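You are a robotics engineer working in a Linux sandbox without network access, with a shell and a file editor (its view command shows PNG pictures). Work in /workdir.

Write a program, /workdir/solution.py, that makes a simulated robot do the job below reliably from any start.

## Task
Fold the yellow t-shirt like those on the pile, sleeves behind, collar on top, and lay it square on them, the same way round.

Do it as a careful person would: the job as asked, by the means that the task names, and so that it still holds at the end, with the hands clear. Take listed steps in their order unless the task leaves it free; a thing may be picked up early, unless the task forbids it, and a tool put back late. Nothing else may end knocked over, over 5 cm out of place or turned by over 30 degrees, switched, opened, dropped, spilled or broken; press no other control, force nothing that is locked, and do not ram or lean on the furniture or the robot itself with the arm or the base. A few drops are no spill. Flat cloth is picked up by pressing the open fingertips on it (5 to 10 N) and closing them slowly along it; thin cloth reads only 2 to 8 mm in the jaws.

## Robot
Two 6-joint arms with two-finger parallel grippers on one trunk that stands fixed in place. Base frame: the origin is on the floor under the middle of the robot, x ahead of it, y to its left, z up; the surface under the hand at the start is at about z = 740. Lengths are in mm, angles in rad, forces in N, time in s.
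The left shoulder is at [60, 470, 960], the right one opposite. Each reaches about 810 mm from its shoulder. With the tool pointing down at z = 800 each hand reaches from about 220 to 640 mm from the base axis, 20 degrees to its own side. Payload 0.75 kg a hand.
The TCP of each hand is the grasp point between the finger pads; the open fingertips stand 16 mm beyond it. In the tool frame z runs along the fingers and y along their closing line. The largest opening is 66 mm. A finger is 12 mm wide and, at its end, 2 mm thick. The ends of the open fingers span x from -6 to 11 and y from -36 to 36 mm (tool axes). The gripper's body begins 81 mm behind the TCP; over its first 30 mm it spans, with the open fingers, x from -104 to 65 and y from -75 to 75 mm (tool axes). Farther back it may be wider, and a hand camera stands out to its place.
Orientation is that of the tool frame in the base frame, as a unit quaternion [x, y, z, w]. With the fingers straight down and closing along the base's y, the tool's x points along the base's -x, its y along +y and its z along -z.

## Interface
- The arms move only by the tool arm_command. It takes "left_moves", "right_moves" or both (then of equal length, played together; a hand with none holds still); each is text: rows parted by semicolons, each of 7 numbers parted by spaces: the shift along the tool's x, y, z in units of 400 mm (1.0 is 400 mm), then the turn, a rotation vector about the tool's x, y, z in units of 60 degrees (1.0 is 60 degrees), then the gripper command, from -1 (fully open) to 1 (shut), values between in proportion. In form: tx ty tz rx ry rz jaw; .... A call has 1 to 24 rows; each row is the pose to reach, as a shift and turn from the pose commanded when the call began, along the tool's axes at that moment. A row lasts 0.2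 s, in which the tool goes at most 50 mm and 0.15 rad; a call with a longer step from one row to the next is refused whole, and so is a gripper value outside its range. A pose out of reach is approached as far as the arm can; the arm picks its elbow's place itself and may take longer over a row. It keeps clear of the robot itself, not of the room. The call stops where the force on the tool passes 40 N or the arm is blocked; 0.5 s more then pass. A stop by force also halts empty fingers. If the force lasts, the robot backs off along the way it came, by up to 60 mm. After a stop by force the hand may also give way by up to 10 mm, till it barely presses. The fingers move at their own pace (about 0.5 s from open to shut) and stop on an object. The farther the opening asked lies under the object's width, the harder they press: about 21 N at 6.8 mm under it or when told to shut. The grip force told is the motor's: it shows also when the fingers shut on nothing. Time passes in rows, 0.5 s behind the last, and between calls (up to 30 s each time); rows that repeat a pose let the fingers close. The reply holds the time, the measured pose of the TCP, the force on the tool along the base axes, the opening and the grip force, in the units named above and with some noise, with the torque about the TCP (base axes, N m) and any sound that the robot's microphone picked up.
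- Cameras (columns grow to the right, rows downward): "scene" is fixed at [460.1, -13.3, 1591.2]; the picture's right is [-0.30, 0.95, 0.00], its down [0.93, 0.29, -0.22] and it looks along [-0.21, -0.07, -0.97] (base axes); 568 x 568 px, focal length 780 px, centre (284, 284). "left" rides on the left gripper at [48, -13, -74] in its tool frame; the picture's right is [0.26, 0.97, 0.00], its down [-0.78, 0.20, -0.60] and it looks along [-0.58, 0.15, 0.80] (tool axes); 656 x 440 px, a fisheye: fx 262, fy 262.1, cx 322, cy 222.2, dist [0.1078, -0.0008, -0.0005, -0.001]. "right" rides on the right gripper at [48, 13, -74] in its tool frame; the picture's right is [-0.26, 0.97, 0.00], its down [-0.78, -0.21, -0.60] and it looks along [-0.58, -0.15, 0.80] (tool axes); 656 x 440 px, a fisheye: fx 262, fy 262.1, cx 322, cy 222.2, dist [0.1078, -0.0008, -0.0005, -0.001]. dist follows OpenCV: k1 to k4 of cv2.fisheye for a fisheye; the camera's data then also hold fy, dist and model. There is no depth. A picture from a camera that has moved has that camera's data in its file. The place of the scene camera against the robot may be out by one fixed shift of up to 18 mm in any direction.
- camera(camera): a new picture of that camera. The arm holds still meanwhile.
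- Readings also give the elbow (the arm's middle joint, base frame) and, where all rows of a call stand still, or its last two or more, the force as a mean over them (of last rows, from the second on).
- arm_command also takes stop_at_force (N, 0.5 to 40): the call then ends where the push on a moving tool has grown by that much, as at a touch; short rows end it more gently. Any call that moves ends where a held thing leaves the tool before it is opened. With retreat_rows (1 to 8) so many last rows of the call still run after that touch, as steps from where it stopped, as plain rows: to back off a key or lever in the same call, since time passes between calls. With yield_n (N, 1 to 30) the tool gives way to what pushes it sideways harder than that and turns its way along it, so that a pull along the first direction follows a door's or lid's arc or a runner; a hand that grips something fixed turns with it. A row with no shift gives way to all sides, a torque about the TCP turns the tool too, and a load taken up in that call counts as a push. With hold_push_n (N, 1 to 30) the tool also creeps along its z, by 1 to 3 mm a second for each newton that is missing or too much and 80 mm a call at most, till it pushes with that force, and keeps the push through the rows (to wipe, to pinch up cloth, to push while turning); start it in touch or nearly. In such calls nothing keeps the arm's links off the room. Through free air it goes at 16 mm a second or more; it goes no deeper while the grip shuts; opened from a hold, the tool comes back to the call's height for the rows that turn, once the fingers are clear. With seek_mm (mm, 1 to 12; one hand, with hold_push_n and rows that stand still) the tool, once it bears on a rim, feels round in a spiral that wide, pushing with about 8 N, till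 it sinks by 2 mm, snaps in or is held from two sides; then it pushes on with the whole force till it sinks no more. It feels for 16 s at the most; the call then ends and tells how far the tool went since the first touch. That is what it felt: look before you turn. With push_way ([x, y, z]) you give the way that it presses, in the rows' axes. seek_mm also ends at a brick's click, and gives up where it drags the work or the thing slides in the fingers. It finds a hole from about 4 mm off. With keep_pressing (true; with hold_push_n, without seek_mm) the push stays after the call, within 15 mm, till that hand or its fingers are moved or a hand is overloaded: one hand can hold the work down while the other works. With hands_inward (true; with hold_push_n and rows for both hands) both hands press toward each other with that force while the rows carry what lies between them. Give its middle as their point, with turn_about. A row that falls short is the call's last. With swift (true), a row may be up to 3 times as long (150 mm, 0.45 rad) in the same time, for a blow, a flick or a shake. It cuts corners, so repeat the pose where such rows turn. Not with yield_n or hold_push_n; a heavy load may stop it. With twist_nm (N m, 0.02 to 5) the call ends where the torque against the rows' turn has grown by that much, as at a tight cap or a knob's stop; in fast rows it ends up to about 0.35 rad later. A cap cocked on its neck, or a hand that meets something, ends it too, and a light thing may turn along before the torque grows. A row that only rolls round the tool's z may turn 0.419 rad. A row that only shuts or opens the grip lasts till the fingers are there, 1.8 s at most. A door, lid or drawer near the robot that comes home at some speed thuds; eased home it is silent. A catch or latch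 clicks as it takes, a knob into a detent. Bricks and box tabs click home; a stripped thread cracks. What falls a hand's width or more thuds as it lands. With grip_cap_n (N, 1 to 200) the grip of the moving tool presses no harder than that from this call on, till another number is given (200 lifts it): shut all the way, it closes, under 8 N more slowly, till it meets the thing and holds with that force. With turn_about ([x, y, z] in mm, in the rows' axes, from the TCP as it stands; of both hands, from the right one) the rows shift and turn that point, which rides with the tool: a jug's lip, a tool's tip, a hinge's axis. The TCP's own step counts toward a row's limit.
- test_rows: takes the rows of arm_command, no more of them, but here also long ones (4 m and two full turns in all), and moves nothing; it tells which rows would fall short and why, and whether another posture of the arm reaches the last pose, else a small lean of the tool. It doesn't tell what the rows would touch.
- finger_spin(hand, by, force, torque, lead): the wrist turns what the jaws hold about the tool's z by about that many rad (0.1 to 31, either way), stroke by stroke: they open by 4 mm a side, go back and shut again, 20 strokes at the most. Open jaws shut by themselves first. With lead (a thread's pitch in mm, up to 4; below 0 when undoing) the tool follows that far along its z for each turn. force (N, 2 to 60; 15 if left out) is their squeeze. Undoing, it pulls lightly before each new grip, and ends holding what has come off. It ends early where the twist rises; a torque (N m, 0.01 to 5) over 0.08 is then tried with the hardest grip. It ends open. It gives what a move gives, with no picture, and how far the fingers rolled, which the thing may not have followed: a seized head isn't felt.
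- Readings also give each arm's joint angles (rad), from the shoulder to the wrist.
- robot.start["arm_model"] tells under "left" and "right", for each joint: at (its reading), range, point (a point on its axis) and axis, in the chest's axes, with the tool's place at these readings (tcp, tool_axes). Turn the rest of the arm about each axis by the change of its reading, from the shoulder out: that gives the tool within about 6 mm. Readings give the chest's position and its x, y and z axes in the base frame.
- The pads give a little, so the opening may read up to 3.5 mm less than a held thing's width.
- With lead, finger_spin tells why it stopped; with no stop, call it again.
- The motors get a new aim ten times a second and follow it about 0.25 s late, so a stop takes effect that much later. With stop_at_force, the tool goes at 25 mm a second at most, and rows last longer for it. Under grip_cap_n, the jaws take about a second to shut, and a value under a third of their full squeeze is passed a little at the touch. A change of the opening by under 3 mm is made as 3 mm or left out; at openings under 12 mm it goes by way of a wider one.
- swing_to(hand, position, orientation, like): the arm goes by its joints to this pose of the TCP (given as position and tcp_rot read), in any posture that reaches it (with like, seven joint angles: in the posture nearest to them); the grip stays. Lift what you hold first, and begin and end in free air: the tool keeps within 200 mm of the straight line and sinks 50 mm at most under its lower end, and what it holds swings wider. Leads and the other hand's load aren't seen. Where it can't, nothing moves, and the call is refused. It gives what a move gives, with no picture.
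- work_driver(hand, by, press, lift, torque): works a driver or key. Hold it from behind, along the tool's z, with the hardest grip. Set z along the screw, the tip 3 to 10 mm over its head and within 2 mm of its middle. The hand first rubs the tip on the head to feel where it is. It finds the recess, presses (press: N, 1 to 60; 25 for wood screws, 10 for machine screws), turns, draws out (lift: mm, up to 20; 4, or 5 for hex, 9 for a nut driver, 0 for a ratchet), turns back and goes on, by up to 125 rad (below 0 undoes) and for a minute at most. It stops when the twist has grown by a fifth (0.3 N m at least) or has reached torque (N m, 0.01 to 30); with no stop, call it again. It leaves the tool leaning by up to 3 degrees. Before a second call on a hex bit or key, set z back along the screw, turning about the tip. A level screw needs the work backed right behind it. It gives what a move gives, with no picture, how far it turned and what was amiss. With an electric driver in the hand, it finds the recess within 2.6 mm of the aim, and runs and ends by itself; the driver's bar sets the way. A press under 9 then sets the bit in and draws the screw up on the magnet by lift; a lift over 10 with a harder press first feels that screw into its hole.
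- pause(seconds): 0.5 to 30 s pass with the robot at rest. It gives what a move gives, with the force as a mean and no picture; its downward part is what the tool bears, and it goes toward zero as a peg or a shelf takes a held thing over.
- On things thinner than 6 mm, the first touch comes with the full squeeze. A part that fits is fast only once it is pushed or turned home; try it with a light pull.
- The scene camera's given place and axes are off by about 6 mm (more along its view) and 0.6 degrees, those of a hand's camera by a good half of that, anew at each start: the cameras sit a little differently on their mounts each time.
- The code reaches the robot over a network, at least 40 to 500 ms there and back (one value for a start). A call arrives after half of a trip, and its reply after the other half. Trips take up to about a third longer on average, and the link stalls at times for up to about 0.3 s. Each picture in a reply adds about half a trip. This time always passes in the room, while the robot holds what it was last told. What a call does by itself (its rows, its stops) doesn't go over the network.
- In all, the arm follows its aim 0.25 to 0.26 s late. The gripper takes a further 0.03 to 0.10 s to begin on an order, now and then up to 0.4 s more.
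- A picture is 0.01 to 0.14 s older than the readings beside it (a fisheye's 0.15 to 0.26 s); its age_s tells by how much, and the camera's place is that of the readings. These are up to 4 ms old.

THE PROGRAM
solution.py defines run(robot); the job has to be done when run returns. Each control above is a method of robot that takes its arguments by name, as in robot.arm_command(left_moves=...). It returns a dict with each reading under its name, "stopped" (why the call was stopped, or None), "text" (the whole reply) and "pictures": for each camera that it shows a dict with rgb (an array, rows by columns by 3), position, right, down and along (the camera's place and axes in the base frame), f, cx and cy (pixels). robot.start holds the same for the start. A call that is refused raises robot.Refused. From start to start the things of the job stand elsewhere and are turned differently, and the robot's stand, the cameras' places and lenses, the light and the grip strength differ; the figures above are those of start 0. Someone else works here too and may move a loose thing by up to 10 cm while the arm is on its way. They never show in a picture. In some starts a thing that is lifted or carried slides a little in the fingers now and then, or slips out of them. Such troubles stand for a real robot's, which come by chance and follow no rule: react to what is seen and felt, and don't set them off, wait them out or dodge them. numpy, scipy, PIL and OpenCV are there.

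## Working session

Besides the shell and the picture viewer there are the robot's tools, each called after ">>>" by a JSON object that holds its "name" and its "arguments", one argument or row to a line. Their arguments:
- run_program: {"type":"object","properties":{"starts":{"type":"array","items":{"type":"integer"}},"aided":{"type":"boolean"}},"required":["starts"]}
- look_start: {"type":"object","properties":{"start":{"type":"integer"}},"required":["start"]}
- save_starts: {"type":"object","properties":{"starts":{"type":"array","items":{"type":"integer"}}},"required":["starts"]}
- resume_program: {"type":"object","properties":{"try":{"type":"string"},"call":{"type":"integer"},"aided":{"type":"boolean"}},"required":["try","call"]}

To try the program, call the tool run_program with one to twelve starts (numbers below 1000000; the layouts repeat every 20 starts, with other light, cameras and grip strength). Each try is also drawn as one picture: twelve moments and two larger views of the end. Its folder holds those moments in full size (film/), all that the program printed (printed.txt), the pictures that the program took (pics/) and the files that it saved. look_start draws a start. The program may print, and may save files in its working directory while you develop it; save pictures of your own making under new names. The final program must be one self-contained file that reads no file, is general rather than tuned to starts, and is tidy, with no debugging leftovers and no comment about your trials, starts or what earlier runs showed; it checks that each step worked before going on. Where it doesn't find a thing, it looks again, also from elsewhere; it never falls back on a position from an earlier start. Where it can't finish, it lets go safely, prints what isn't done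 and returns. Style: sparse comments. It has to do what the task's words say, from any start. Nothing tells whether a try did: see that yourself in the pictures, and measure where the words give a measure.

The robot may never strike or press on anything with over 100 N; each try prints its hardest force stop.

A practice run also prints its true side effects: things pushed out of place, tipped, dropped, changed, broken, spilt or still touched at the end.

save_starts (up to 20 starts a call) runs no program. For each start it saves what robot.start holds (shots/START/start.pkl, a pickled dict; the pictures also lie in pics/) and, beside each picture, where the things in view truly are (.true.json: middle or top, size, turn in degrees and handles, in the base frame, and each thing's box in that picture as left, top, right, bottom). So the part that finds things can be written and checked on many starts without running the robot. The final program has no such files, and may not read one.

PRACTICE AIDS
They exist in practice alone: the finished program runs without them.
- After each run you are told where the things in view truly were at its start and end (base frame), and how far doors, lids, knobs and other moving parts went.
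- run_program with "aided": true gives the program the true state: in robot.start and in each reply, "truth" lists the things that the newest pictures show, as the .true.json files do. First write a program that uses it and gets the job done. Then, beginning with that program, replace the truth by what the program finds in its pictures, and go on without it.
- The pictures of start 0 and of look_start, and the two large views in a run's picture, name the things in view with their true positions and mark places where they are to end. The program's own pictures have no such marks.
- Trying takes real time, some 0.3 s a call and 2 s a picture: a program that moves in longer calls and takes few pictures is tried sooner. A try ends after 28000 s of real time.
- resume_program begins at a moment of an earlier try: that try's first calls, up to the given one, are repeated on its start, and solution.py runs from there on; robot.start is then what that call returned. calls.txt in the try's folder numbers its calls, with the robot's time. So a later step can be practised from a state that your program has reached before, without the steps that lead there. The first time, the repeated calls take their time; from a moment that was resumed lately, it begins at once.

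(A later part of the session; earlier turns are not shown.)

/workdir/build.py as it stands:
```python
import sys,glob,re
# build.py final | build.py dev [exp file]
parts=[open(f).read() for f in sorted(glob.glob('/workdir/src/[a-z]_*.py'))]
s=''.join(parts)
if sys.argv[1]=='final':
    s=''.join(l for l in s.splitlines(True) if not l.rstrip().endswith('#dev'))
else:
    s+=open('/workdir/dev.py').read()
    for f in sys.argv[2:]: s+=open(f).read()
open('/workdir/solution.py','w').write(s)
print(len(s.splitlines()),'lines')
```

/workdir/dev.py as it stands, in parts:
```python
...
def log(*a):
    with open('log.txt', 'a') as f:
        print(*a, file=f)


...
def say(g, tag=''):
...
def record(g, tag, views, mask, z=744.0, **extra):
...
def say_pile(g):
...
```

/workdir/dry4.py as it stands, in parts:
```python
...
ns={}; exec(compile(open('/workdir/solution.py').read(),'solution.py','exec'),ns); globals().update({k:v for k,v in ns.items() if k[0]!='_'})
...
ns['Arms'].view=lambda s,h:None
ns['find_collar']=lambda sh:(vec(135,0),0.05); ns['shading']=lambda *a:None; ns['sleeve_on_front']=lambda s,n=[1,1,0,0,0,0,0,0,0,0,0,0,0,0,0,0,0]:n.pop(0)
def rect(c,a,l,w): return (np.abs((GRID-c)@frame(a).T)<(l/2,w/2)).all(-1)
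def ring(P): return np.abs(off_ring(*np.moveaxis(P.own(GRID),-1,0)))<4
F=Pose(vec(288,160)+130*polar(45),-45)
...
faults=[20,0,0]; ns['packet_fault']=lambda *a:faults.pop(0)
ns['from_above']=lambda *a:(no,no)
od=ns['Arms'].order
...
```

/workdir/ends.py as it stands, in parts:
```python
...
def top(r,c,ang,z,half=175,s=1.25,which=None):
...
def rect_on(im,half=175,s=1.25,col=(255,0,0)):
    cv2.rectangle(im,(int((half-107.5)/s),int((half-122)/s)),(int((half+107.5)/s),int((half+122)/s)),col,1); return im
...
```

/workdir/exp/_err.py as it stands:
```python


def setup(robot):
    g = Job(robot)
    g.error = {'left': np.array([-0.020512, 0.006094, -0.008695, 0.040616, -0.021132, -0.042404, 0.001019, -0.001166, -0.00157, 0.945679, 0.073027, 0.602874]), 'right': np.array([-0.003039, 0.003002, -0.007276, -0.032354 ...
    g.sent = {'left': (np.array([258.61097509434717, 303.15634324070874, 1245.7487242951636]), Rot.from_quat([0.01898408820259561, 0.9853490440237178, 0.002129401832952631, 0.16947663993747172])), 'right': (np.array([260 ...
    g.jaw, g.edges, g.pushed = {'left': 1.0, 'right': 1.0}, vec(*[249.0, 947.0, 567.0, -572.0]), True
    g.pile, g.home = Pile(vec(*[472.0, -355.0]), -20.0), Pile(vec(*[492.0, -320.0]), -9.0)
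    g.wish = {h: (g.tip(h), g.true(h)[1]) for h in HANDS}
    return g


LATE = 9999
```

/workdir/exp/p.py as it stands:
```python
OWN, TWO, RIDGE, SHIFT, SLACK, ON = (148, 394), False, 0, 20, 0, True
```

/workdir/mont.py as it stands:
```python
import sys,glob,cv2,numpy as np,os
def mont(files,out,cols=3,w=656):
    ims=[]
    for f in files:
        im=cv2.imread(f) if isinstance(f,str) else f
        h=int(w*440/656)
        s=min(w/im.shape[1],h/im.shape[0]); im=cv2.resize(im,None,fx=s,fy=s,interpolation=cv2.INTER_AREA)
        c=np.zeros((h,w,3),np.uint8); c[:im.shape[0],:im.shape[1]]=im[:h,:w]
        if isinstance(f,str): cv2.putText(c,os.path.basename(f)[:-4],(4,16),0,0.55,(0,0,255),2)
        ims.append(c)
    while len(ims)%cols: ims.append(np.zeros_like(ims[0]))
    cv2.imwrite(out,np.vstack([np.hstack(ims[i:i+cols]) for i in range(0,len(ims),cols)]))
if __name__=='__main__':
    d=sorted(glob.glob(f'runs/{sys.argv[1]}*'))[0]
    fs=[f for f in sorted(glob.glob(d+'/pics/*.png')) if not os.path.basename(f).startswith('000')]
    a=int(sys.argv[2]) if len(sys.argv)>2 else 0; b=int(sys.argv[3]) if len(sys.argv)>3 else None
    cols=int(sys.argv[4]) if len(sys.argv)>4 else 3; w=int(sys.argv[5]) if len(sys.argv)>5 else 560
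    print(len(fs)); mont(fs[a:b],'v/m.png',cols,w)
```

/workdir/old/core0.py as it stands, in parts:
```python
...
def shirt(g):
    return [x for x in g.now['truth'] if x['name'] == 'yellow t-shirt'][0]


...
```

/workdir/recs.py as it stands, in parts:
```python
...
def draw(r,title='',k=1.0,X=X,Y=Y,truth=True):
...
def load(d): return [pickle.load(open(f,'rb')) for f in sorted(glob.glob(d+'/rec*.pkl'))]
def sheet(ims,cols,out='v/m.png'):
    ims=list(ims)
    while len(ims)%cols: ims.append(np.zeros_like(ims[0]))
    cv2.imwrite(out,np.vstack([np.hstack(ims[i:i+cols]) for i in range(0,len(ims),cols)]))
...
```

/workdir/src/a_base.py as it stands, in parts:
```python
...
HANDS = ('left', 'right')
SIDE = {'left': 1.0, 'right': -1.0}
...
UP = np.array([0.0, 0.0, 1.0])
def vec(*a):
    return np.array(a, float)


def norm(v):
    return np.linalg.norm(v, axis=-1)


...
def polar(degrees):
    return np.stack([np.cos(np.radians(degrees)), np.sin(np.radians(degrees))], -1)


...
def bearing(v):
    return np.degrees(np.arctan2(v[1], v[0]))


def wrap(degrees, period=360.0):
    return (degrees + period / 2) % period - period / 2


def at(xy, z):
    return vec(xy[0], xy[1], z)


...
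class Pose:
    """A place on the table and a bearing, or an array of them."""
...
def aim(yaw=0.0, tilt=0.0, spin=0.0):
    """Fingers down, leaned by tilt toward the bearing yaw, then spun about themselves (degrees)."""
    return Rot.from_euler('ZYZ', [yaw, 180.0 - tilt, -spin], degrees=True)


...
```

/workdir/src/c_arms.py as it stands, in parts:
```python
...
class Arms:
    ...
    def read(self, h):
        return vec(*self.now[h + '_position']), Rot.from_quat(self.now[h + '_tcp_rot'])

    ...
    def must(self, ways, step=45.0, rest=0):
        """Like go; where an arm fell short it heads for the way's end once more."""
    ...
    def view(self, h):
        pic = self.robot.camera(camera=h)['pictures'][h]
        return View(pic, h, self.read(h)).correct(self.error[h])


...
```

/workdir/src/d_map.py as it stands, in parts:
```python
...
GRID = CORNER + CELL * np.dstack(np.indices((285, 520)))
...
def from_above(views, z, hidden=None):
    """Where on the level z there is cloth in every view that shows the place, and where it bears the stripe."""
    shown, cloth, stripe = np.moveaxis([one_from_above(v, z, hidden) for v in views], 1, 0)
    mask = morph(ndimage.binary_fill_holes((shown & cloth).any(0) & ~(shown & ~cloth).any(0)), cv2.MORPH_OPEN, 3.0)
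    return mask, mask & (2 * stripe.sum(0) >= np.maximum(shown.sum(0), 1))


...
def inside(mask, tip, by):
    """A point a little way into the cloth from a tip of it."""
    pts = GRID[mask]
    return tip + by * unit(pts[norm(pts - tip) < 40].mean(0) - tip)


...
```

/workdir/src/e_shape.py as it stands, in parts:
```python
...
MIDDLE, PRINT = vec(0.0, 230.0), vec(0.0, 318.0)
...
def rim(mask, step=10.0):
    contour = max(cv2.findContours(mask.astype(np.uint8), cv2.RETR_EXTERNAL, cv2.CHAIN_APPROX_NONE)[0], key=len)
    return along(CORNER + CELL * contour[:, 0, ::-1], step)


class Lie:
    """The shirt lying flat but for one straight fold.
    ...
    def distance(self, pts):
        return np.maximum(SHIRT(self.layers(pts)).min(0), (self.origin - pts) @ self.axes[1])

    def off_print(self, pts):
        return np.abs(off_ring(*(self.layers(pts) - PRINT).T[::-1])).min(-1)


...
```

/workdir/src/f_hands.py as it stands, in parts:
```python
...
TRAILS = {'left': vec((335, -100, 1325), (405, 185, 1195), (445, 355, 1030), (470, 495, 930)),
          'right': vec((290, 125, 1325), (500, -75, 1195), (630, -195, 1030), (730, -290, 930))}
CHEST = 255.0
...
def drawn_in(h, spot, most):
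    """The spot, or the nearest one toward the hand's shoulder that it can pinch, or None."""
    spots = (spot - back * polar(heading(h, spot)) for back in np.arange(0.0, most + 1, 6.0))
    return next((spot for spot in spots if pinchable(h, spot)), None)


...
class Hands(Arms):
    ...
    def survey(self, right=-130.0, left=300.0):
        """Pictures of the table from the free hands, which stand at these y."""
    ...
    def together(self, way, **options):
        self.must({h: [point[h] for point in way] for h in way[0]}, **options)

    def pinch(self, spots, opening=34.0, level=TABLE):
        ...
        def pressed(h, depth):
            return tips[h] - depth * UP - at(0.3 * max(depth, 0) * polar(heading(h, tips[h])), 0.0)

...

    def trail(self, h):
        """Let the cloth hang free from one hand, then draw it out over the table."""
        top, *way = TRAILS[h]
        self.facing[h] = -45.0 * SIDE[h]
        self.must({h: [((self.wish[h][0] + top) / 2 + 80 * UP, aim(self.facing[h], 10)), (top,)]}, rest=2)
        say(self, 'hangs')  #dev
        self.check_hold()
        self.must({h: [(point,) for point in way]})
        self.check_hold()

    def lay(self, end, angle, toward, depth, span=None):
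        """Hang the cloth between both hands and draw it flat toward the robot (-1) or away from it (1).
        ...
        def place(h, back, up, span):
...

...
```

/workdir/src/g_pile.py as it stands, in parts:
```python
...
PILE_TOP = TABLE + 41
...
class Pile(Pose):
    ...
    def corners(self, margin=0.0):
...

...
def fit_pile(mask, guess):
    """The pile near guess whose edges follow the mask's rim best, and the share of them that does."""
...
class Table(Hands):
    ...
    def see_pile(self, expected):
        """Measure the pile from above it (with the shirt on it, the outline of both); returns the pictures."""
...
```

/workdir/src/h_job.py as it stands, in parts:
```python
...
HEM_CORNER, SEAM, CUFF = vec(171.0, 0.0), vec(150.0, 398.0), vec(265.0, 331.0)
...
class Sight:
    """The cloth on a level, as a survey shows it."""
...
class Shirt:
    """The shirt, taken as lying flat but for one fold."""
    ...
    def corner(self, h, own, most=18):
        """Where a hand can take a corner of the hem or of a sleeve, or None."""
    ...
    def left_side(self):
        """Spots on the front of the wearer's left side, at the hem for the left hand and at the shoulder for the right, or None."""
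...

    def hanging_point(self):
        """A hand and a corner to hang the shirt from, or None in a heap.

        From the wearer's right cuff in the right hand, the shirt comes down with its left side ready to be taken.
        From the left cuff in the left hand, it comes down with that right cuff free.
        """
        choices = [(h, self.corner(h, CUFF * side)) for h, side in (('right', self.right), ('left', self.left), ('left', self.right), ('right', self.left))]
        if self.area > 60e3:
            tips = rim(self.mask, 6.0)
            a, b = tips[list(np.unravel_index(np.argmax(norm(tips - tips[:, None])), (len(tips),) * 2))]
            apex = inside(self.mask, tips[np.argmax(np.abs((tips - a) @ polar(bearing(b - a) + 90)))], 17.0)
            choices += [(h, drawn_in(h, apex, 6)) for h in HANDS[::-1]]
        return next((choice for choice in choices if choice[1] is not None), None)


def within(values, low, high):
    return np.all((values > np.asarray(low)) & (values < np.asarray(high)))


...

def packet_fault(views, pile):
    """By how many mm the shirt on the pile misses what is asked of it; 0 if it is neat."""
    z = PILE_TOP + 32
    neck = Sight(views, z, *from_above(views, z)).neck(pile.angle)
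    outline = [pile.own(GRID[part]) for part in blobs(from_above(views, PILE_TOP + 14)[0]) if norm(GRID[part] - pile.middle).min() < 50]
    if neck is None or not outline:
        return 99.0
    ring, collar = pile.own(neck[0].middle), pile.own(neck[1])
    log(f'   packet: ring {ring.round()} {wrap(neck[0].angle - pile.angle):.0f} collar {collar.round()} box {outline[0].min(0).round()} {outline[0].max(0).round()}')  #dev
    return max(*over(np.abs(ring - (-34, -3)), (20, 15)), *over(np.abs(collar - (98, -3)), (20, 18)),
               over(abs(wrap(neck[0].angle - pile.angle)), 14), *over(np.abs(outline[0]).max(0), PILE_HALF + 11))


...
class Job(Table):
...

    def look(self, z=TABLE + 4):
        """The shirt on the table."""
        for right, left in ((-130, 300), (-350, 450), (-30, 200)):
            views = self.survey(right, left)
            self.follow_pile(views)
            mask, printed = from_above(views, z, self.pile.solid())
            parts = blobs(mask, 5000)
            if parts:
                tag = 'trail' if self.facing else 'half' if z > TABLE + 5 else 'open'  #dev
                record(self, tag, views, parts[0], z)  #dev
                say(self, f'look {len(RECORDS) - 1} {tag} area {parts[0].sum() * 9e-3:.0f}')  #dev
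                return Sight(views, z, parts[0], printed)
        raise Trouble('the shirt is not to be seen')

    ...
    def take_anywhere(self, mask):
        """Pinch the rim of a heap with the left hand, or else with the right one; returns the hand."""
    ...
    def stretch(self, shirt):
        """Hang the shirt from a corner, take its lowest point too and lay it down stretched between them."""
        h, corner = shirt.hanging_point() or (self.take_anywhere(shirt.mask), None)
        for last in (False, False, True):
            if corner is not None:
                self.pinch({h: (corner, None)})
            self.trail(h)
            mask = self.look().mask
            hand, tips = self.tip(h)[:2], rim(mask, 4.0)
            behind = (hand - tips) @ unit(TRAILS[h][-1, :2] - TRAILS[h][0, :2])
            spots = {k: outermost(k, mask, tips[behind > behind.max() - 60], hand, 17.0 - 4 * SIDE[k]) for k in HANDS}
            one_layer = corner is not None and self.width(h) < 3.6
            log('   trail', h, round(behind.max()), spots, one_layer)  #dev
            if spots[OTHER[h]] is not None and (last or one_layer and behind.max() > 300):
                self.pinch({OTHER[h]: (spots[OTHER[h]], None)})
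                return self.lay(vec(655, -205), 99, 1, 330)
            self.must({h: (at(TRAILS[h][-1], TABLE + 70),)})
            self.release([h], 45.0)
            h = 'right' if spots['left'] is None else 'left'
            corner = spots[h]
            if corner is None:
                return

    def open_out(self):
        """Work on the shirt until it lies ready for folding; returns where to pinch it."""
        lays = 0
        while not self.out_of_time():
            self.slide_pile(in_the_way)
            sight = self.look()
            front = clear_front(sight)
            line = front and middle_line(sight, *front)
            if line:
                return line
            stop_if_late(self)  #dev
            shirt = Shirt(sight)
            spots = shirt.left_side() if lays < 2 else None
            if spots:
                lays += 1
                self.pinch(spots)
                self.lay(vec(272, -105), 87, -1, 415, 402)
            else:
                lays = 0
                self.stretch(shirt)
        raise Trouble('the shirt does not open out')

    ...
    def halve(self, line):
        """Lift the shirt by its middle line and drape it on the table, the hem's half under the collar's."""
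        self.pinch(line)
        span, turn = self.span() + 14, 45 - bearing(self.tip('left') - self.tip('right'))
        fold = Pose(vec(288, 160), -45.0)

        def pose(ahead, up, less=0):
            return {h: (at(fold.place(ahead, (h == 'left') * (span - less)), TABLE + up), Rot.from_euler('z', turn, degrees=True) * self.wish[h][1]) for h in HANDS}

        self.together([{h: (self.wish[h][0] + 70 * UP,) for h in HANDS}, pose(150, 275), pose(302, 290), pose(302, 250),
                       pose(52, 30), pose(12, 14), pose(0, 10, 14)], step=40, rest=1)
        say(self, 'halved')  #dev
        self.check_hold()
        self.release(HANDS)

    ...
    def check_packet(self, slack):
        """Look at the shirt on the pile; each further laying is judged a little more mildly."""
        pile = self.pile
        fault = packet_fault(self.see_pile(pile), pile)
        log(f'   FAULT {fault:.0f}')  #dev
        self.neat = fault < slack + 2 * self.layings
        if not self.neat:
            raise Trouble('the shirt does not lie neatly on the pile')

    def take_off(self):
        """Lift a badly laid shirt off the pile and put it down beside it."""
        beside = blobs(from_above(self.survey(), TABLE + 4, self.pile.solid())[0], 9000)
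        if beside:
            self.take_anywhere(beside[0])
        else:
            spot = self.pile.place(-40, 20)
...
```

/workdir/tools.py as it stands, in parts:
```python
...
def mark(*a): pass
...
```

```bash
cd /workdir; cut -c1-200 runs/051_start28/log.txt; python - <<'EOF'
import recs
recs.sheet([recs.draw(r,str(i),1.3,Y=(-520,600)) for i,r in enumerate(recs.load('runs/051_start28'))],3)
EOF
```

```text
[181.3 8s] look 0 open area 114 | l [ 270  295 1233] d[ 0 -5 -1] F[ 4 -5  9] w0.0 | r [ 267 -126 1228] d[-3  4 -7] F[-1 -2 -4] w0.0
     own [[406, 77, 757], [649, -133, 747], [302, -4, 747], [597, 396, 758]] neck [362, 267, 742] open 0.65 top 768.0
   lie [ 40.  61.  95. 615. 147.] misfit 0.059 shows False up False
[194.7 26s] down | l [ 281  441 1188] d[ 1  1 -2] F[ 5 -1  5] w0.0 | r [321  -3 743] d[ 3  6 16] F[ 2  4 14] w34.1
     own [[406, 77, 757], [650, -133, 747], [300, -3, 741], [597, 396, 758]] neck [362, 267, 742] open 0.65 top 768.0
[197.4 36s] pinched | l [ 280  442 1188] d[ 0  1 -2] F[ 4 -1  4] w0.0 | r [324  -3 743] d[ 7  6 15] F[-2 -5 10] w3.2
     own [[405, 76, 757], [650, -133, 747], [316, -10, 741], [597, 396, 758]] neck [362, 267, 742] open 0.64 top 768.0
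[202.2 60s] hangs | l [ 280  442 1187] d[ 0  1 -2] F[ 3 -1  3] w0.0 | r [ 292  134 1303] d[  2   9 -19] F[ 5 13  8] w3.0
     own [[322, 88, 766], [238, 153, 939], [283, 139, 1290], [284, 207, 809]] neck [266, 110, 1059] open 0.1 top 1313.0
[209.6 99s] look 1 trail area 92 | l [ 268  297 1234] d[-2 -3 -1] F[ 4 -4  8] w0.0 | r [ 726 -286  931] d[-4  4  2] F[0 0 2] w2.9
     own [[387, -13, 742], [498, -207, 745], [721, -283, 923], [468, 66, 750]] neck [588, -182, 750] open 0.36 top 939.0
   trail right 424 {'left': array([490.63467258,  64.24992909]), 'right': array([496.28082847,  58.58239667])} True
[215.3 126s] down | l [489  66 742] d[ 7 -7 16] F[ 8 -8 16] w34.1 | r [ 725 -286  929] d[-4  3  0] F[-2 -1  2] w2.9
     own [[387, -13, 742], [498, -207, 745], [720, -283, 921], [469, 64, 740]] neck [588, -182, 749] open 0.36 top 938.0
[217.5 138s] pinched | l [491  68 742] d[ 9 -4 14] F[-4  4 12] w4.4 | r [ 725 -286  929] d[-4  3 -1] F[-2  0  2] w2.9
     own [[387, -13, 742], [498, -207, 745], [721, -283, 920], [481, 76, 740]] neck [588, -182, 750] open 0.35 top 937.0
   span 494 lag 5 4.0 2.9
   span 524 lag 4 4.0 2.9
   span 554 lag 5 4.2 3.0
   span 584 lag 10 4.2 3.0
[229.2 191s] laid 569 room [340.0, 380.0] | l [567 339 750] d[-1 -1  3] F[-12   2   2] w4.2 | r [ 649 -196  750] d[-6  9  3] F[-17  -7   2] w3.0
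     own [[253, 190, 742], [309, -146, 742], [639, -191, 745], [557, 352, 750]] neck [528, 59, 746] open 0.74 top 765.0
[236.0 208s] look 2 open area 130 | l [ 270  298 1231] d[-1 -2 -4] F[ 4 -5  9] w0.0 | r [ 270 -127 1226] d[-1  3 -9] F[2 2 0] w0.0
     own [[264, 189, 742], [307, -146, 742], [640, -195, 750], [579, 320, 751]] neck [532, 43, 746] open 0.73 top 765.0
   lie [181. 120. -82. 294.  12.] misfit 0.178 shows False up False
next None ('left', array([598.28469569, 298.82795929]))
```

View /workdir/v/m.png

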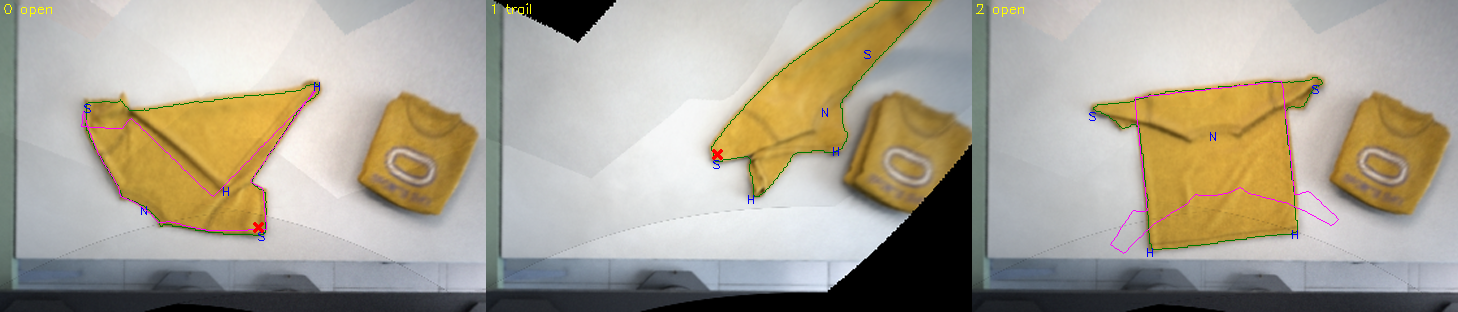

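```bash
cd /workdir && python - <<'EOF'
p='/workdir/src/h_job.py'; s=open(p).read()
a=s.index('    def hanging_point('); b=s.index('def within(')
s=s[:a]+'''    def hanging_point(self):
        """A hand, a corner to hang the shirt from and the bearing from it to the neck if that is known; None in a heap.

        From the wearer's right cuff in the right hand, the shirt comes down with its left side ready to be taken.
        From the left cuff in the left hand, it comes down with that right cuff free.
        """
        choices = [(h, self.corner(h, CUFF * side), bearing(self.lie.place((CUFF + (-17, 10)) * side) - self.lie.place(CUFF * side)))
                   for h, side in (('right', self.right), ('left', self.left), ('left', self.right), ('right', self.left))]
        if self.area > 60e3:
            tips = rim(self.mask, 6.0)
            a, b = tips[list(np.unravel_index(np.argmax(norm(tips - tips[:, None])), (len(tips),) * 2))]
            apex = inside(self.mask, tips[np.argmax(np.abs((tips - a) @ polar(bearing(b - a) + 90)))], 17.0)
            choices += [(h, drawn_in(h, apex, 6), None) for h in HANDS]
        return next((choice for choice in choices if choice[1] is not None), None)


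'''+s[b:]
s=s.replace("h, corner = shirt.hanging_point() or (self.take_anywhere(shirt.mask), None)","h, corner, lead = shirt.hanging_point() or (self.take_anywhere(shirt.mask), None, None)")
s=s.replace("self.trail(h)\n","self.trail(h, lead)\n").replace("            corner = spots[h]\n","            corner, lead = spots[h], None\n")
open(p,'w').write(s)
p='/workdir/src/f_hands.py'; s=open(p).read()
a=s.index('    def trail('); b=s.index('        say(self, \'hangs\')')
s=s[:a]+'''    def trail(self, h, lead=None):
        """Let the cloth hang free from one hand, then draw it out over the table, with what lay at the bearing lead in front."""
        top, *way = TRAILS[h]
        facing = -45.0 * SIDE[h] if lead is None else self.facing[h] + bearing(way[-1] - top) - lead
        self.facing[h] = np.clip(wrap(facing + 35 * SIDE[h]), -115, 115) - 35 * SIDE[h]
        self.must({h: [((self.wish[h][0] + top) / 2 + 80 * UP, aim(self.facing[h])), (top,)]}, rest=2)
'''+s[b:]
open(p,'w').write(s)
EOF
cat > exp/x1.py <<'EOF'


def run(robot):
    g = setup(robot)
    s = Shirt(g.look())
    s.left, s.right = s.right, s.left
    g.stretch(s)
    s = Shirt(g.look())
    log('next', s.left_side(), s.hanging_point())
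    g.stretch(s)
    s = Shirt(g.look())
    log('next', s.left_side(), s.hanging_point())
EOF
python build.py dev exp/_err.py exp/x1.py
```

```text
1449 lines
```

>>> {"name": "resume_program", "arguments": {
  "try": "048_start28",
  "call": 108,
  "aided": true
}}

```text
start 28: the program ran to its end; ended at 282 s after 55 calls; force stops 0; side effects: none; picture: runs/052_start28/film.png
truly, at the start (base frame, mm): yellow t-shirt middle [528.0, 79.0, 775.0], its own corners (two of the hem, then the upper outer ends) [[450.0, 98.0, 742.0], [528.0, 103.0, 741.0], [527.0, -21.0, 741.0], [482.0, 162.0, 743.0]], the middle of its top edge [610.0, 12.0, 742.0], 17% lying open; folded yellow t-shirt middle [498.0, -317.0, 771.0], turned -96.0 degrees; folded yellow t-shirt middle [508.0, -319.0, 750.0], turned -98.0 degrees
truly, at the end (base frame, mm): yellow t-shirt middle [501.0, 51.0, 747.0], its own corners (two of the hem, then the upper outer ends) [[392.0, 76.0, 751.0], [557.0, 356.0, 761.0], [275.0, 139.0, 742.0], [642.0, -181.0, 751.0]], the middle of its top edge [410.0, -112.0, 742.0], 64% lying open
```

```bash
cd /workdir; cut -c1-200 runs/052_start28/log.txt; python - <<'EOF'
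import recs
recs.sheet([recs.draw(r,str(i),1.3,Y=(-520,600)) for i,r in enumerate(recs.load('runs/052_start28'))],3)
EOF
```

```text
[181.3 8s] look 0 open area 114 | l [ 271  295 1233] d[ 1 -5 -2] F[ 4 -5  8] w0.0 | r [ 267 -127 1229] d[-4  3 -6] F[-1 -4 -6] w0.0
     own [[406, 77, 757], [649, -133, 747], [302, -4, 747], [597, 396, 758]] neck [362, 267, 742] open 0.65 top 768.0
   lie [ 40.  61.  95. 615. 147.] misfit 0.058 shows False up False
[191.7 21s] down | l [ 281  441 1188] d[ 1  1 -2] F[ 5 -1  5] w0.0 | r [320  -3 743] d[ 3  6 16] F[ 3  5 13] w34.1
     own [[406, 77, 757], [650, -133, 747], [300, -4, 741], [597, 396, 758]] neck [362, 267, 742] open 0.65 top 768.0
[193.9 28s] pinched | l [ 280  442 1188] d[ 0  1 -2] F[ 5 -1  5] w0.0 | r [324  -2 743] d[ 7  6 16] F[ 2  4 13] w3.2
     own [[405, 76, 757], [650, -133, 747], [315, -10, 741], [597, 396, 758]] neck [362, 267, 742] open 0.64 top 768.0
[200.9 60s] hangs | l [ 279  442 1187] d[ 0  2 -2] F[ 3 -1  2] w0.0 | r [ 292  134 1305] d[  2   9 -18] F[2 4 1] w3.0
     own [[239, 150, 738], [282, 215, 913], [283, 144, 1310], [341, 104, 782]] neck [328, 206, 1040] open 0.09 top 1317.0
[208.3 92s] look 1 trail area 84 | l [ 269  297 1234] d[-1 -3 -1] F[ 4 -5  8] w0.0 | r [ 728 -288  931] d[-1  2  2] F[-6  0  1] w3.0
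     own [[380, 33, 755], [622, -39, 751], [726, -268, 929], [420, -54, 743]] neck [678, -168, 742] open 0.35 top 941.0
   trail right 462 {'left': array([394.3245948 ,  12.95273149]), 'right': array([400.18945741,   7.51183207])} True
[214.2 112s] down | l [395  15 741] d[ 7 -7 15] F[ 7 -9 15] w34.1 | r [ 728 -289  930] d[-1  1  1] F[-4 -1  1] w3.0
     own [[383, 39, 747], [623, -39, 751], [726, -268, 928], [420, -54, 743]] neck [678, -168, 742] open 0.35 top 940.0
[216.4 121s] pinched | l [398  17 742] d[10 -4 13] F[ 3 -1 12] w4.2 | r [ 728 -289  929] d[-1  1  0] F[-5 -1  0] w3.0
     own [[381, 37, 747], [623, -39, 751], [726, -269, 928], [420, -54, 743]] neck [678, -168, 742] open 0.34 top 939.0
   span 518 lag 9 3.9 3.0
   span 548 lag 8 3.9 3.0
   span 578 lag 10 3.9 3.0
[226.9 167s] laid 563 room [340.0, 380.0] | l [567 333 748] d[-3 -1  1] F[-12   4   1] w3.9 | r [ 651 -198  752] d[-4  7  5] F[-17  -7   4] w3.0
     own [[562, 360, 755], [452, 90, 741], [645, -180, 750], [278, 116, 750]] neck [426, -130, 742] open 0.65 top 766.0
[234.1 190s] look 2 open area 122 | l [ 270  297 1234] d[ 0 -3 -1] F[ 5 -4  8] w0.0 | r [ 269 -124 1224] d[ -1   6 -11] F[1 2 0] w0.0
     own [[566, 355, 744], [454, 87, 741], [698, -189, 750], [279, 113, 749]] neck [427, -132, 742] open 0.69 top 768.0
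   lie [317.  75.  99. 639.  58.] misfit 0.051 shows False up False
next None ('right', array([302.79884793, 111.63375234]), -68.23092223086111)
[240.8 200s] down | l [ 282  440 1188] d[ 2  0 -2] F[ 4 -1  5] w0.0 | r [303 110 745] d[ 4 10 21] F[ 3 11 14] w34.1
     own [[566, 355, 744], [454, 87, 741], [698, -190, 750], [277, 118, 740]] neck [425, -131, 742] open 0.7 top 768.0
[243.1 210s] pinched | l [ 282  440 1187] d[ 2  0 -2] F[ 5 -1  4] w0.0 | r [306 108 746] d[ 8  7 20] F[ -4 -11  11] w3.1
     own [[565, 355, 744], [453, 88, 742], [688, -199, 748], [300, 108, 741]] neck [416, -126, 742] open 0.7 top 767.0
[247.5 233s] hangs | l [ 281  440 1187] d[ 1  0 -2] F[ 3 -1  3] w0.0 | r [ 291  136 1297] d[  1  11 -25] F[ 1  3 -2] w2.7
     own [[286, 81, 922], [267, 197, 758], [289, 133, 782], [287, 141, 1288]] neck [308, 104, 1040] open 0.12 top 1307.0
[254.9 263s] look 3 trail area 88 | l [ 269  295 1233] d[-1 -5 -1] F[ 4 -4  8] w0.0 | r [ 728 -286  930] d[-2  4  1] F[-15  -3  -2] w2.7
     own [[580, -166, 741], [400, 46, 750], [452, -82, 741], [727, -280, 924]] neck [610, -211, 742] open 0.36 top 936.0
   trail right 453 {'left': array([413.12952977,  22.74490377]), 'right': array([418.76346324,  17.06522123])} True
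[260.5 282s] down | l [413  26 742] d[ 7 -6 15] F[ 5 -8 16] w34.1 | r [ 728 -286  930] d[-1  4  1] F[-11  -2  -1] w2.7
     own [[580, -166, 741], [404, 46, 749], [452, -82, 741], [728, -281, 925]] neck [610, -211, 742] open 0.36 top 937.0
[262.7 290s] pinched | l [412  25 742] d[ 5 -7 13] F[-4  4 11] w3.2 | r [ 728 -286  930] d[-1  4  1] F[-10  -3  -1] w2.7
     own [[580, -166, 741], [403, 38, 751], [452, -82, 741], [728, -281, 925]] neck [610, -211, 742] open 0.34 top 937.0
   span 511 lag 4 2.1 2.5
   span 541 lag 3 2.1 2.5
   span 571 lag 1 2.1 2.6
[273.8 331s] laid 569 room [340.0, 380.0] | l [568 339 751] d[ 0 -1  3] F[-12   2   2] w2.2 | r [ 652 -198  753] d[-2  7  5] F[-8 -4  2] w2.5
     own [[390, 77, 752], [564, 355, 759], [274, 140, 742], [649, -190, 747]] neck [410, -112, 742] open 0.65 top 786.0
[281.6 352s] look 4 open area 115 | l [ 269  296 1232] d[-1 -4 -2] F[ 4 -4  6] w0.0 | r [ 270 -124 1227] d[ 0  6 -8] F[-1 -2 -6] w0.0
     own [[392, 76, 751], [557, 356, 761], [275, 139, 742], [642, -181, 751]] neck [410, -112, 742] open 0.64 top 777.0
   lie [318.  64.  99. 617.  70.] misfit 0.043 shows True up True
next {'left': (array([566.5777938 , 335.25975643]), 52.41438725584129), 'right': (array([327.,  24.]), 52.41438725584129)} ('right', array([ 577.83158622, -163.09895589]), 26.454033891875486)
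```

View /workdir/v/m.png

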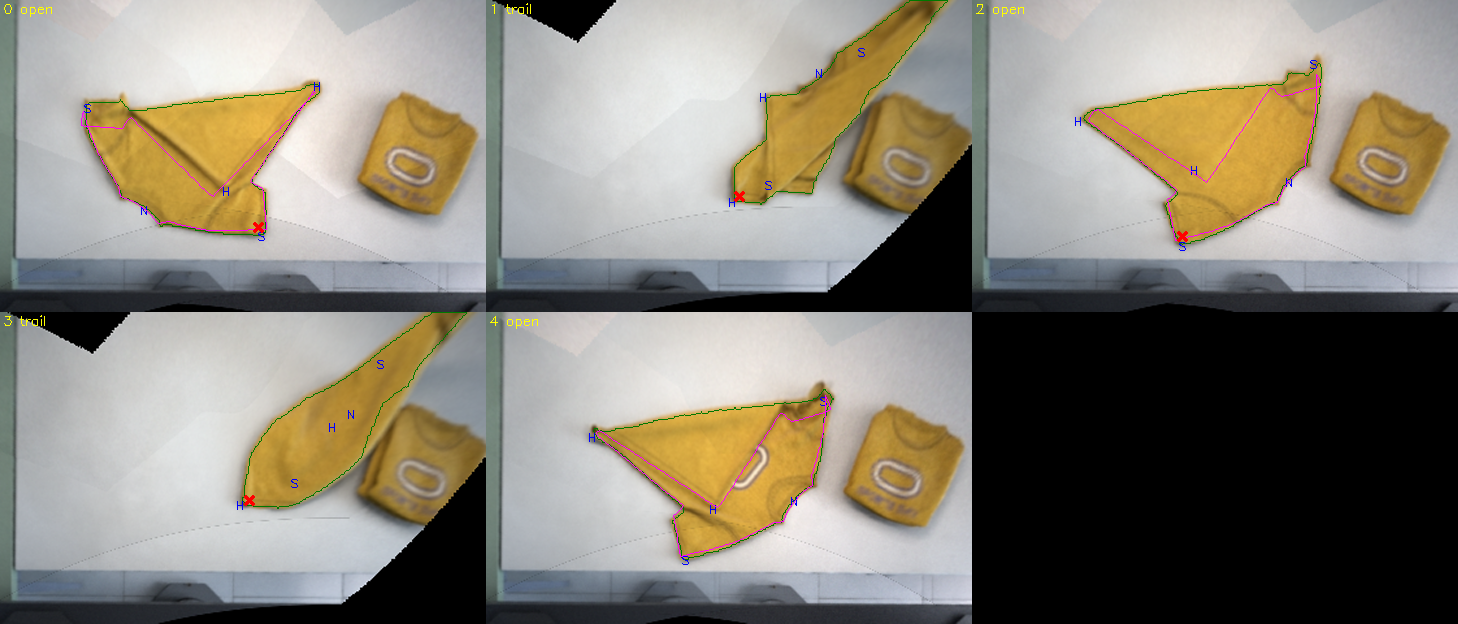

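```bash
cd /workdir && grep -v "^     own" runs/048_start24/log.txt | sed -n '/look 4 open/,/look 17/p' | cut -c1-215 | sed 's/| l .*//' ; python recs.py 048 24 pile,half 4 1.3; grep -B3 -A6 "meet the other" runs/048_start32/log.txt | cut -c1-200
```

```text
[163.6 1145s] look 4 open area 152 
   ring [419.  -2.] -90 share 1.00 collar [134.  -6.] 0.048
   edge 0.029
   edge 0.029
   flat? -91 across -153 171 sleeves -154 272 hem [-214. -228. -224.] top [212. 234. 215.]
[170.3 1161s] down 
[172.5 1184s] pinched 
[181.3 1282s] halved 
[188.1 1311s] look 5 half area 79 
   ring [446. 201.] -47 share 0.97 collar [138.  -2.] 0.050
   edge 0.018
   half? -48 back [ -88.  -95. -100.] front [141. 155. 140.] near [-159. -176. -179.] far [176. 195. 183.]
[193.3 1322s] pile [ 467. -342.] -5 fit 1.00 expected [ 467. -341.] -4 
      true pile [ 466. -347.] -4 lower [0. 0.] 0
   plan [[1.0, 39.89, 0.02, 82.3], [2.0, 51.09, -0.03, 104.91]] 34
[207.3 1352s] pile [ 484. -268.] -20 fit 1.00 expected [ 487. -262.] -25 
   plan [[2.0, 53.32, -0.03, 114.93]] 17
[220.8 1379s] pile [ 382. -208.] -45 fit 1.00 expected [ 396. -197.] -54 
      true pile [ 384. -214.] -46 lower [ 6. -3.] 0
   plan [[1.0, 45.79, 0.03, 23.68]] 15
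[233.6 1404s] pile [ 398. -193.] -51 fit 0.95 expected [ 399. -191.] -52 
      true pile [ 398. -200.] -50 lower [  6. -10.] 1
[238.1 1416s] look 10 half area 79 
   ring [446. 200.] -47 share 0.95 collar [136.  -2.] 0.049
   edge 0.015
   half? -48 back [ -89.  -95. -100.] front [140. 155. 142.] near [-158. -176. -177.] far [176. 195. 183.]
[246.7 1443s] down 
[248.9 1468s] pinched 
[256.4 1554s] hang [[278.0, -153.0, 1146.0], [382.0, -284.0, 1146.0]] 
[259.1 1586s] turn [[442.0, -22.0, 936.0], [546.0, -153.0, 936.0]] 
[262.2 1632s] laid [[264.0, -164.0, 805.0], [369.0, -295.0, 805.0]] 
[270.6 1673s] pile [ 396. -198.] -57 fit 0.82 expected [ 398. -193.] -51 
      true pile [ 398. -200.] -50 lower [  6. -10.] 1
      on pile: corners [[-120, -84], [106, -92], [114, 79], [-121, 65]] own [[65, -48], [95, -85], [54, 4], [-14, -40]] neck [131.   5.] top 829.0
   ring [ 379. -170.] -59 share 1.00 collar [133.  19.] 0.038
   edge 0.010
   packet: ring [-30.  -1.] -7 collar [105.   1.] box [-122. -113.] [135.  95.]
   FAULT 2
   plan [[0.0, 1.53, -0.35, 152.08]] 38
[283.7 1748s] pile [ 475. -310.] -23 fit 0.82 expected [ 480. -332.] -20 
   plan [[3.0, -54.36, 0.04, 35.9]] 21
[297.3 1791s] pile [ 462. -343.] -12 fit 0.73 expected [ 466. -345.] -12 
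[301.9 1802s] pile [ 462. -343.] -12 fit 0.73 expected [ 462. -343.] -12 
   ring [ 446. -333.] -13 share 1.00 collar [136.   4.] 0.038
   edge 0.009
   packet: ring [-18.   6.] -1 collar [118.   7.] box [-121. -102.] [150. 101.]
   FAULT 17
TROUBLE the shirt does not lie neatly on the pile
   SWING 1.5, 1.3, -2.3] | right_moment: [-0.08, 0.18, -0.02] | right_grip_width: 0.0 | right_grip_force: 25.3 | right_joint angles: [0.595, -0.464, 0.0, 1.408, -0.194, 1.908, 0.485] | right_elbow: [-6.9, -515.0, 12
   SWING  [6.6, 2.7, 6.5] | right_moment: [-0.15, 0.23, -0.04] | right_grip_width: 24.0 | right_grip_force: 0.0 | right_joint angles: [0.319, -0.396, 0.0, 1.632, -0.044, 1.785, 0.297] | right_elbow: [1.8, -489.1, 12
[318.6 1844s] down 
[320.8 1881s] pinched 
   SWING .6] | right_moment: [0.12, -0.24, 0.04] | right_grip_width: 5.2 | right_grip_force: 6.9 | right_joint angles: [0.382, 0.403, 0.0, 1.927, 0.028, 0.799, -0.031] | right_elbow: [220.0, -406.0, 1213.0] | chest 
   SWING , 2.7, 4.9] | right_moment: [0.1, -0.26, 0.03] | right_grip_width: 45.5 | right_grip_force: 0.1 | right_joint angles: [0.316, -0.396, 0.0, 1.634, -0.037, 1.775, 0.288] | right_elbow: [1.9, -489.1, 1259.9] |
[340.9 2050s] pile [ 470. -336.] -16 fit 0.98 expected [ 462. -343.] -12 
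   plan [[3.0, 49.61, 0.0, 32.2]] 15
[353.4 2070s] pile [ 453. -362.] -29 fit 1.00 expected [ 459. -366.] -26 
      true pile [ 453. -369.] -29 lower [0. 0.] 0
[358.1 2080s] look 17 open area 25 
13
     own [[566, 290, 742], [295, 302, 760], [343, -56, 741], [681, -58, 747]] neck [420, -148, 742] open 0.81 top 764.0
[198.3 1191s] pinched | l [587  35 749] d[ 7 -9 23] F[ 0  1 12] w3.5 | r [307  72 740] d[ 5  9 19] F[-1 -2 11] w1.9
     own [[583, 274, 742], [302, 304, 758], [344, -41, 741], [679, -60, 748]] neck [414, -137, 742] open 0.79 top 763.0
   ODD None {'right hand out of reach, approached as far as the arm can': 'row 3 (row 3: the arm would meet the other arm; short by 14.0 mm and 0.052 rad)'}
   ODD None {'left hand out of reach, approached as far as the arm can': 'row 2 (row 2: the arm would meet the other arm; short by 14.0 mm and 0.035 rad)'}
TROUBLE an arm did not get to its place
   ODD None {'right hand out of reach, approached as far as the arm can': 'row 3 (row 3: the arm would meet the other arm; short by 42.0 mm and 0.017 rad)'}
   SWING elbow: [168.0, -235.9, 1124.9] | the left forearm leant on something, up to 18 N | chest position: [-0.1, -0.3, 960.1] | chest axes: [[1.0, -0.0003, 0.0002], [0.0003, 1.0, -0.0001], [-0.0002,
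   SWING ght_moment: [-0.19, 0.1, 0.09] | right_grip_width: 24.0 | right_grip_force: 0.0 | right_joint angles: [1.168, 0.838, 0.0, 1.0, 0.293, 1.197, 0.59] | right_elbow: [163.1, -228.0, 1115.9] | che
[219.6 1332s] look 7 open area 20 | l [ 268  299 1234] d[-2 -1 -1] F[ 5 -5  9] w0.0 | r [ 260 -126 1229] d[-10   3  -6] F[ 1  1 -4] w0.0
     own [[426, 71, 760], [398, 197, 741], [368, 123, 741], [462, 102, 801]] neck [393, 84, 767] open 0.14 top 874.0
   ring share 0.00
   lie [270.  -1.  37. 460.   9.] misfit 3.438 up False collar -143
```

```bash
cd /workdir && cat ends.py | head -40; cat fin.py
```

```text
import sys
from tools import *
import recs
# ends.py RUN: strip, pile before, pile with shirt (magnified top views), for each start
def top(r,c,ang,z,half=175,s=1.25,which=None):
    V=views_of(r); n=int(2*half/s)
    a,b=np.meshgrid(np.linspace(half,-half,n),np.linspace(half,-half,n),indexing='ij')
    P=c+np.dstack([a,b])@frame(ang); acc=np.zeros((n,n,3),np.float32); W=np.zeros((n,n),np.float32)
    for v in V:
        px=np.float32(v.pixel(np.dstack([P,np.full((n,n),z)])))
        w=cv2.remap(np.float32(v.clear),px,None,cv2.INTER_LINEAR)/(1+(norm(P-v.at[:2])/200)**10)
        acc+=cv2.remap(v.rgb,px,None,cv2.INTER_CUBIC)*w[...,None]; W+=w
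    im=acc/(W[...,None]+1e-12); im=np.uint8(np.clip(im*200/np.percentile(im[...,0],90),0,255))[:,:,::-1].copy()
    return im
def rect_on(im,half=175,s=1.25,col=(255,0,0)):
    cv2.rectangle(im,(int((half-107.5)/s),int((half-122)/s)),(int((half+107.5)/s),int((half+122)/s)),col,1); return im
if __name__=='__main__':
    ims=[]
    for d in sorted(glob.glob(f'runs/{sys.argv[1]}_*'),key=lambda d:int(d.split('start')[-1])):
        R=recs.load(d); tags=[r['tag'] for r in R]
        loaded=[i for i,r in enumerate(R) if r['tag']=='pile' and r.get('loaded', i>0 and 'strip' in tags[:i] and r['clock']-R[i-1]['clock']>17)]
        if not loaded: continue
        i=loaded[0]; j=max(k for k in range(i) if tags[k]=='pile') if 'pile' in tags[:i] else i
        q=R[j]['marks'][0]; c=q.mean(0); ang=bearing(q[0]-q[3])
        im=rect_on(top(R[i],c,ang,797)); cv2.putText(im,d.split('start')[-1],(3,15),0,0.5,(255,255,0),1); ims.append(im)
    recs.sheet(ims,5)
import sys
from tools import *
import recs
from ends import top,rect_on
# fin.py RUN [starts]: half fold, packet on pile right after laying, and at the end (top views, pile frame)
run=sys.argv[1]; want=sys.argv[2].split(',') if len(sys.argv)>2 else None
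ims=[]
for d in sorted(glob.glob(f'runs/{run}_*'),key=lambda d:int(d.split('start')[-1])):
    n=d.split('start')[-1]
    if want and n not in want: continue
    R=recs.load(d); tags=[r['tag'] for r in R]
    laid=[float(l[1:].split()[0]) for l in open(d+'/log.txt') if '] laid [' in l]
    if not laid: continue
    i=min(i for i,r in enumerate(R) if r['clock']>laid[-1]); j=max([k for k in range(i) if tags[k]=='pile'] or [i]); h=max(k for k in range(i) if tags[k]=='half')
    pose=lambda q:(q.mean(0),bearing(q[0]-q[3]))
    m=R[h]['marks']; c=GRID[R[h]['mask']].mean(0)
    row=[top(R[h],c,-45,748,half=260,s=1.25*260/175),rect_on(top(R[i],*pose(R[j]['marks'][0]),797))]
    if len(sys.argv)<=3: row.append(rect_on(top(R[-1],*pose(R[-1]['marks'][0]),797)))
    cv2.putText(row[0],n,(3,15),0,0.5,(255,255,0),1); ims+=row
recs.sheet(ims,6 if len(ims)>3 else 3)
```

```bash
cd /workdir && python - <<'EOF'
from tools import *
import recs
from ends import top,rect_on
R=recs.load('runs/048_start24'); pose=lambda q:(q.mean(0),bearing(q[0]-q[3]))
ims=[top(R[4],GRID[R[4]['mask']].mean(0),-90,744,half=290,s=290/175*1.0),top(R[10],GRID[R[10]['mask']].mean(0),-45,748,half=240,s=240/175)]
ims=[cv2.resize(i,(350,350)) for i in ims]
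for i,j in ((9,9),(11,9),(12,12),(13,13),(14,14),(15,15)):
    ims.append(rect_on(top(R[i],*pose(R[j]['marks'][0]),797 if 10<i<15 else 781,s=1.0),s=1.0)); cv2.putText(ims[-1],f'{i} {R[i]["tag"]}',(3,15),0,0.5,(255,255,0),1)
recs.sheet(ims,4)
EOF
```

```text
(no output)
```

View /workdir/v/m.png

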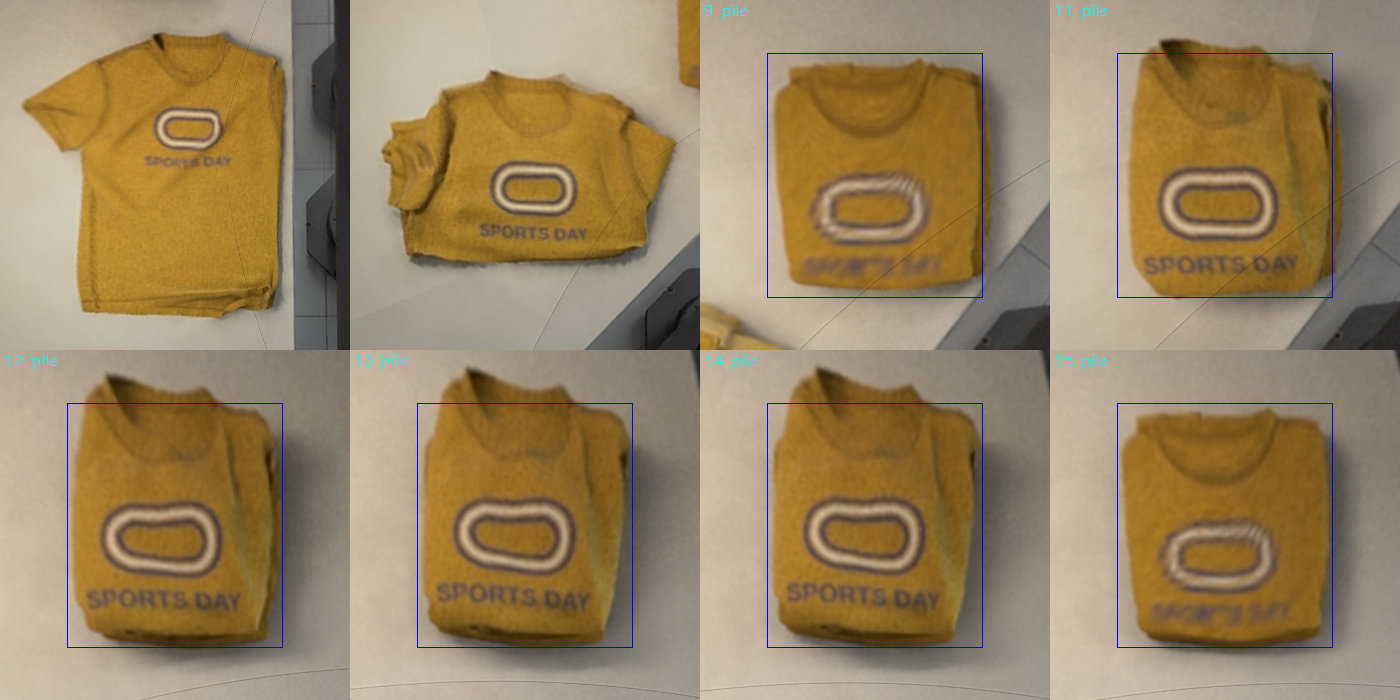

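```bash
cd /workdir && python - <<'EOF'
p='/workdir/src/f_hands.py'; s=open(p).read()
s=s.replace("at(0.3 * max(depth, 0)","at(0.15 * max(depth, 0)")
s=s.replace("vec((290, 125, 1325), (500, -75, 1195), (630, -195, 1030), (730, -290, 930))","vec((290, 135, 1325), (505, -45, 1195), (640, -155, 1030), (745, -240, 930))")
open(p,'w').write(s)
p='/workdir/src/h_job.py'; s=open(p).read()
s=s.replace("hand, 17.0 - 4 * SIDE[k])","hand, 19.0)")
s=s.replace("self.lay(vec(272, -105), 87, -1, 415, 402)","self.lay(vec(276, -105), 89, -1, 415, 402)")
s=s.replace("self.together([{h: (self.wish[h][0] + 70 * UP,) for h in HANDS}, pose(150, 275)","self.together([{h: (self.wish[h][0] + (0, 22 * SIDE[h], 70),) for h in HANDS}, pose(150, 275)")
s=s.replace('''def packet_fault(views, pile):
    """By how many mm the shirt on the pile misses what is asked of it; 0 if it is neat."""
    z = PILE_TOP + 32
    neck = Sight(views, z, *from_above(views, z)).neck(pile.angle)''','''def packet_fault(views, pile):
    """By how many mm the shirt on the pile misses what is asked of it; 0 if it is neat. The last view is from straight above."""
    z = PILE_TOP + 32
    neck = Sight(views[-1:], z, *from_above(views[-1:], z)).neck(pile.angle)''')
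s=s.replace('''        pile = self.pile
        fault = packet_fault(self.see_pile(pile), pile)
''','''        pile = self.pile
        views = self.survey(min(pile.middle[1] - 30, -130))
        self.must({'right': (at(pile.middle + 45 * polar(-30), 1120), aim(150))}, step=49, rest=1)
        views.append(self.view('right'))
        self.must({'right': (vec(330, pile.middle[1], 1150), aim(0))}, step=49)
        mask = from_above(views, PILE_TOP + 10)[0]
        self.pile = fit_pile(mask, pile)[0]
        record(self, 'packet', views, mask, PILE_TOP + 14, pile=(pile.middle, pile.angle))  #dev
        mark(self.pile.corners())  #dev
        say(self, f'packet {self.pile.middle.round()} {self.pile.angle:.0f} before {pile.middle.round()} {pile.angle:.0f}')  #dev
        say_pile(self)  #dev
        fault = packet_fault(views, self.pile if slack else pile)
''')
open(p,'w').write(s)
p='/workdir/dry4.py'; s=open(p).read()
s=s.replace("n=[1,1,0,","n=[0,0,0,")
a=s.index('good=['); b=s.index('def look')
s=s[:a]+'''def lie(x,up):
    L=Lie(*x); return L.distance(GRID)<0,(L.off_print(GRID)<4)&(norm(GRID-L.place(PRINT))<70) if up else no
Md,Mu,Nd,Nu=lie((40,61,95,615,85),0),lie((40,61,95,615,85),1),lie((318,64,99,617,70),0),lie((318,64,99,617,70),1)
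tr2=rect(vec(570,-85),-40,450,110)
good=[Nu,lay(SEAM,vec(276,-105),89,1),(half,ring(Pose(F.place(82,0),-45))),(half,ring(Pose(F.place(82,0),-45)))]
seq=[(norm(GRID-(500,-260))<70,no),(tr2,no),(tr,no),Md,(tr,no),Mu,(tr2,no),Nd,(tr2,no)]+good+[(norm(GRID-(450,50))<90,no),(tr,no),(tr,no)]+good
'''+s[b:]
s=s.replace("ns['from_above']=","ns['fit_pile']=lambda m,p:(p,1); ns['say_pile']=lambda g:None\nns['from_above']=")
open(p,'w').write(s)
EOF
echo "LATE = 420" > exp/p.py; python build.py dev exp/p.py; python dry4.py; cut -c1-170 /tmp/mock/log.txt | sed 's/ d\[[^]]*\] F\[[^]]*\]//g' | grep -v "down\|span" | head -120
```

```text
1435 linesTraceback (most recent call last):
  File "/workdir/dry4.py", line 20, in <module>
    Md,Mu,Nd,Nu=lie((40,61,95,615,85),0),lie((40,61,95,615,85),1),lie((318,64,99,617,70),0),lie((318,64,99,617,70),1)
                                         ~~~^^^^^^^^^^^^^^^^^^^^^
  File "/workdir/dry4.py", line 19, in lie
    L=Lie(*x); return L.distance(GRID)<0,(L.off_print(GRID)<4)&(norm(GRID-L.place(PRINT))<70) if up else no
                                         ~~~~~~~~~~~~~~~~~~~~~^^~~~~~~~~~~~~~~~~~~~~~~~~~~~~~
ValueError: operands could not be broadcast together with shapes (520,285) (285,520) 
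cut: /tmp/mock/log.txt: No such file or directory
```

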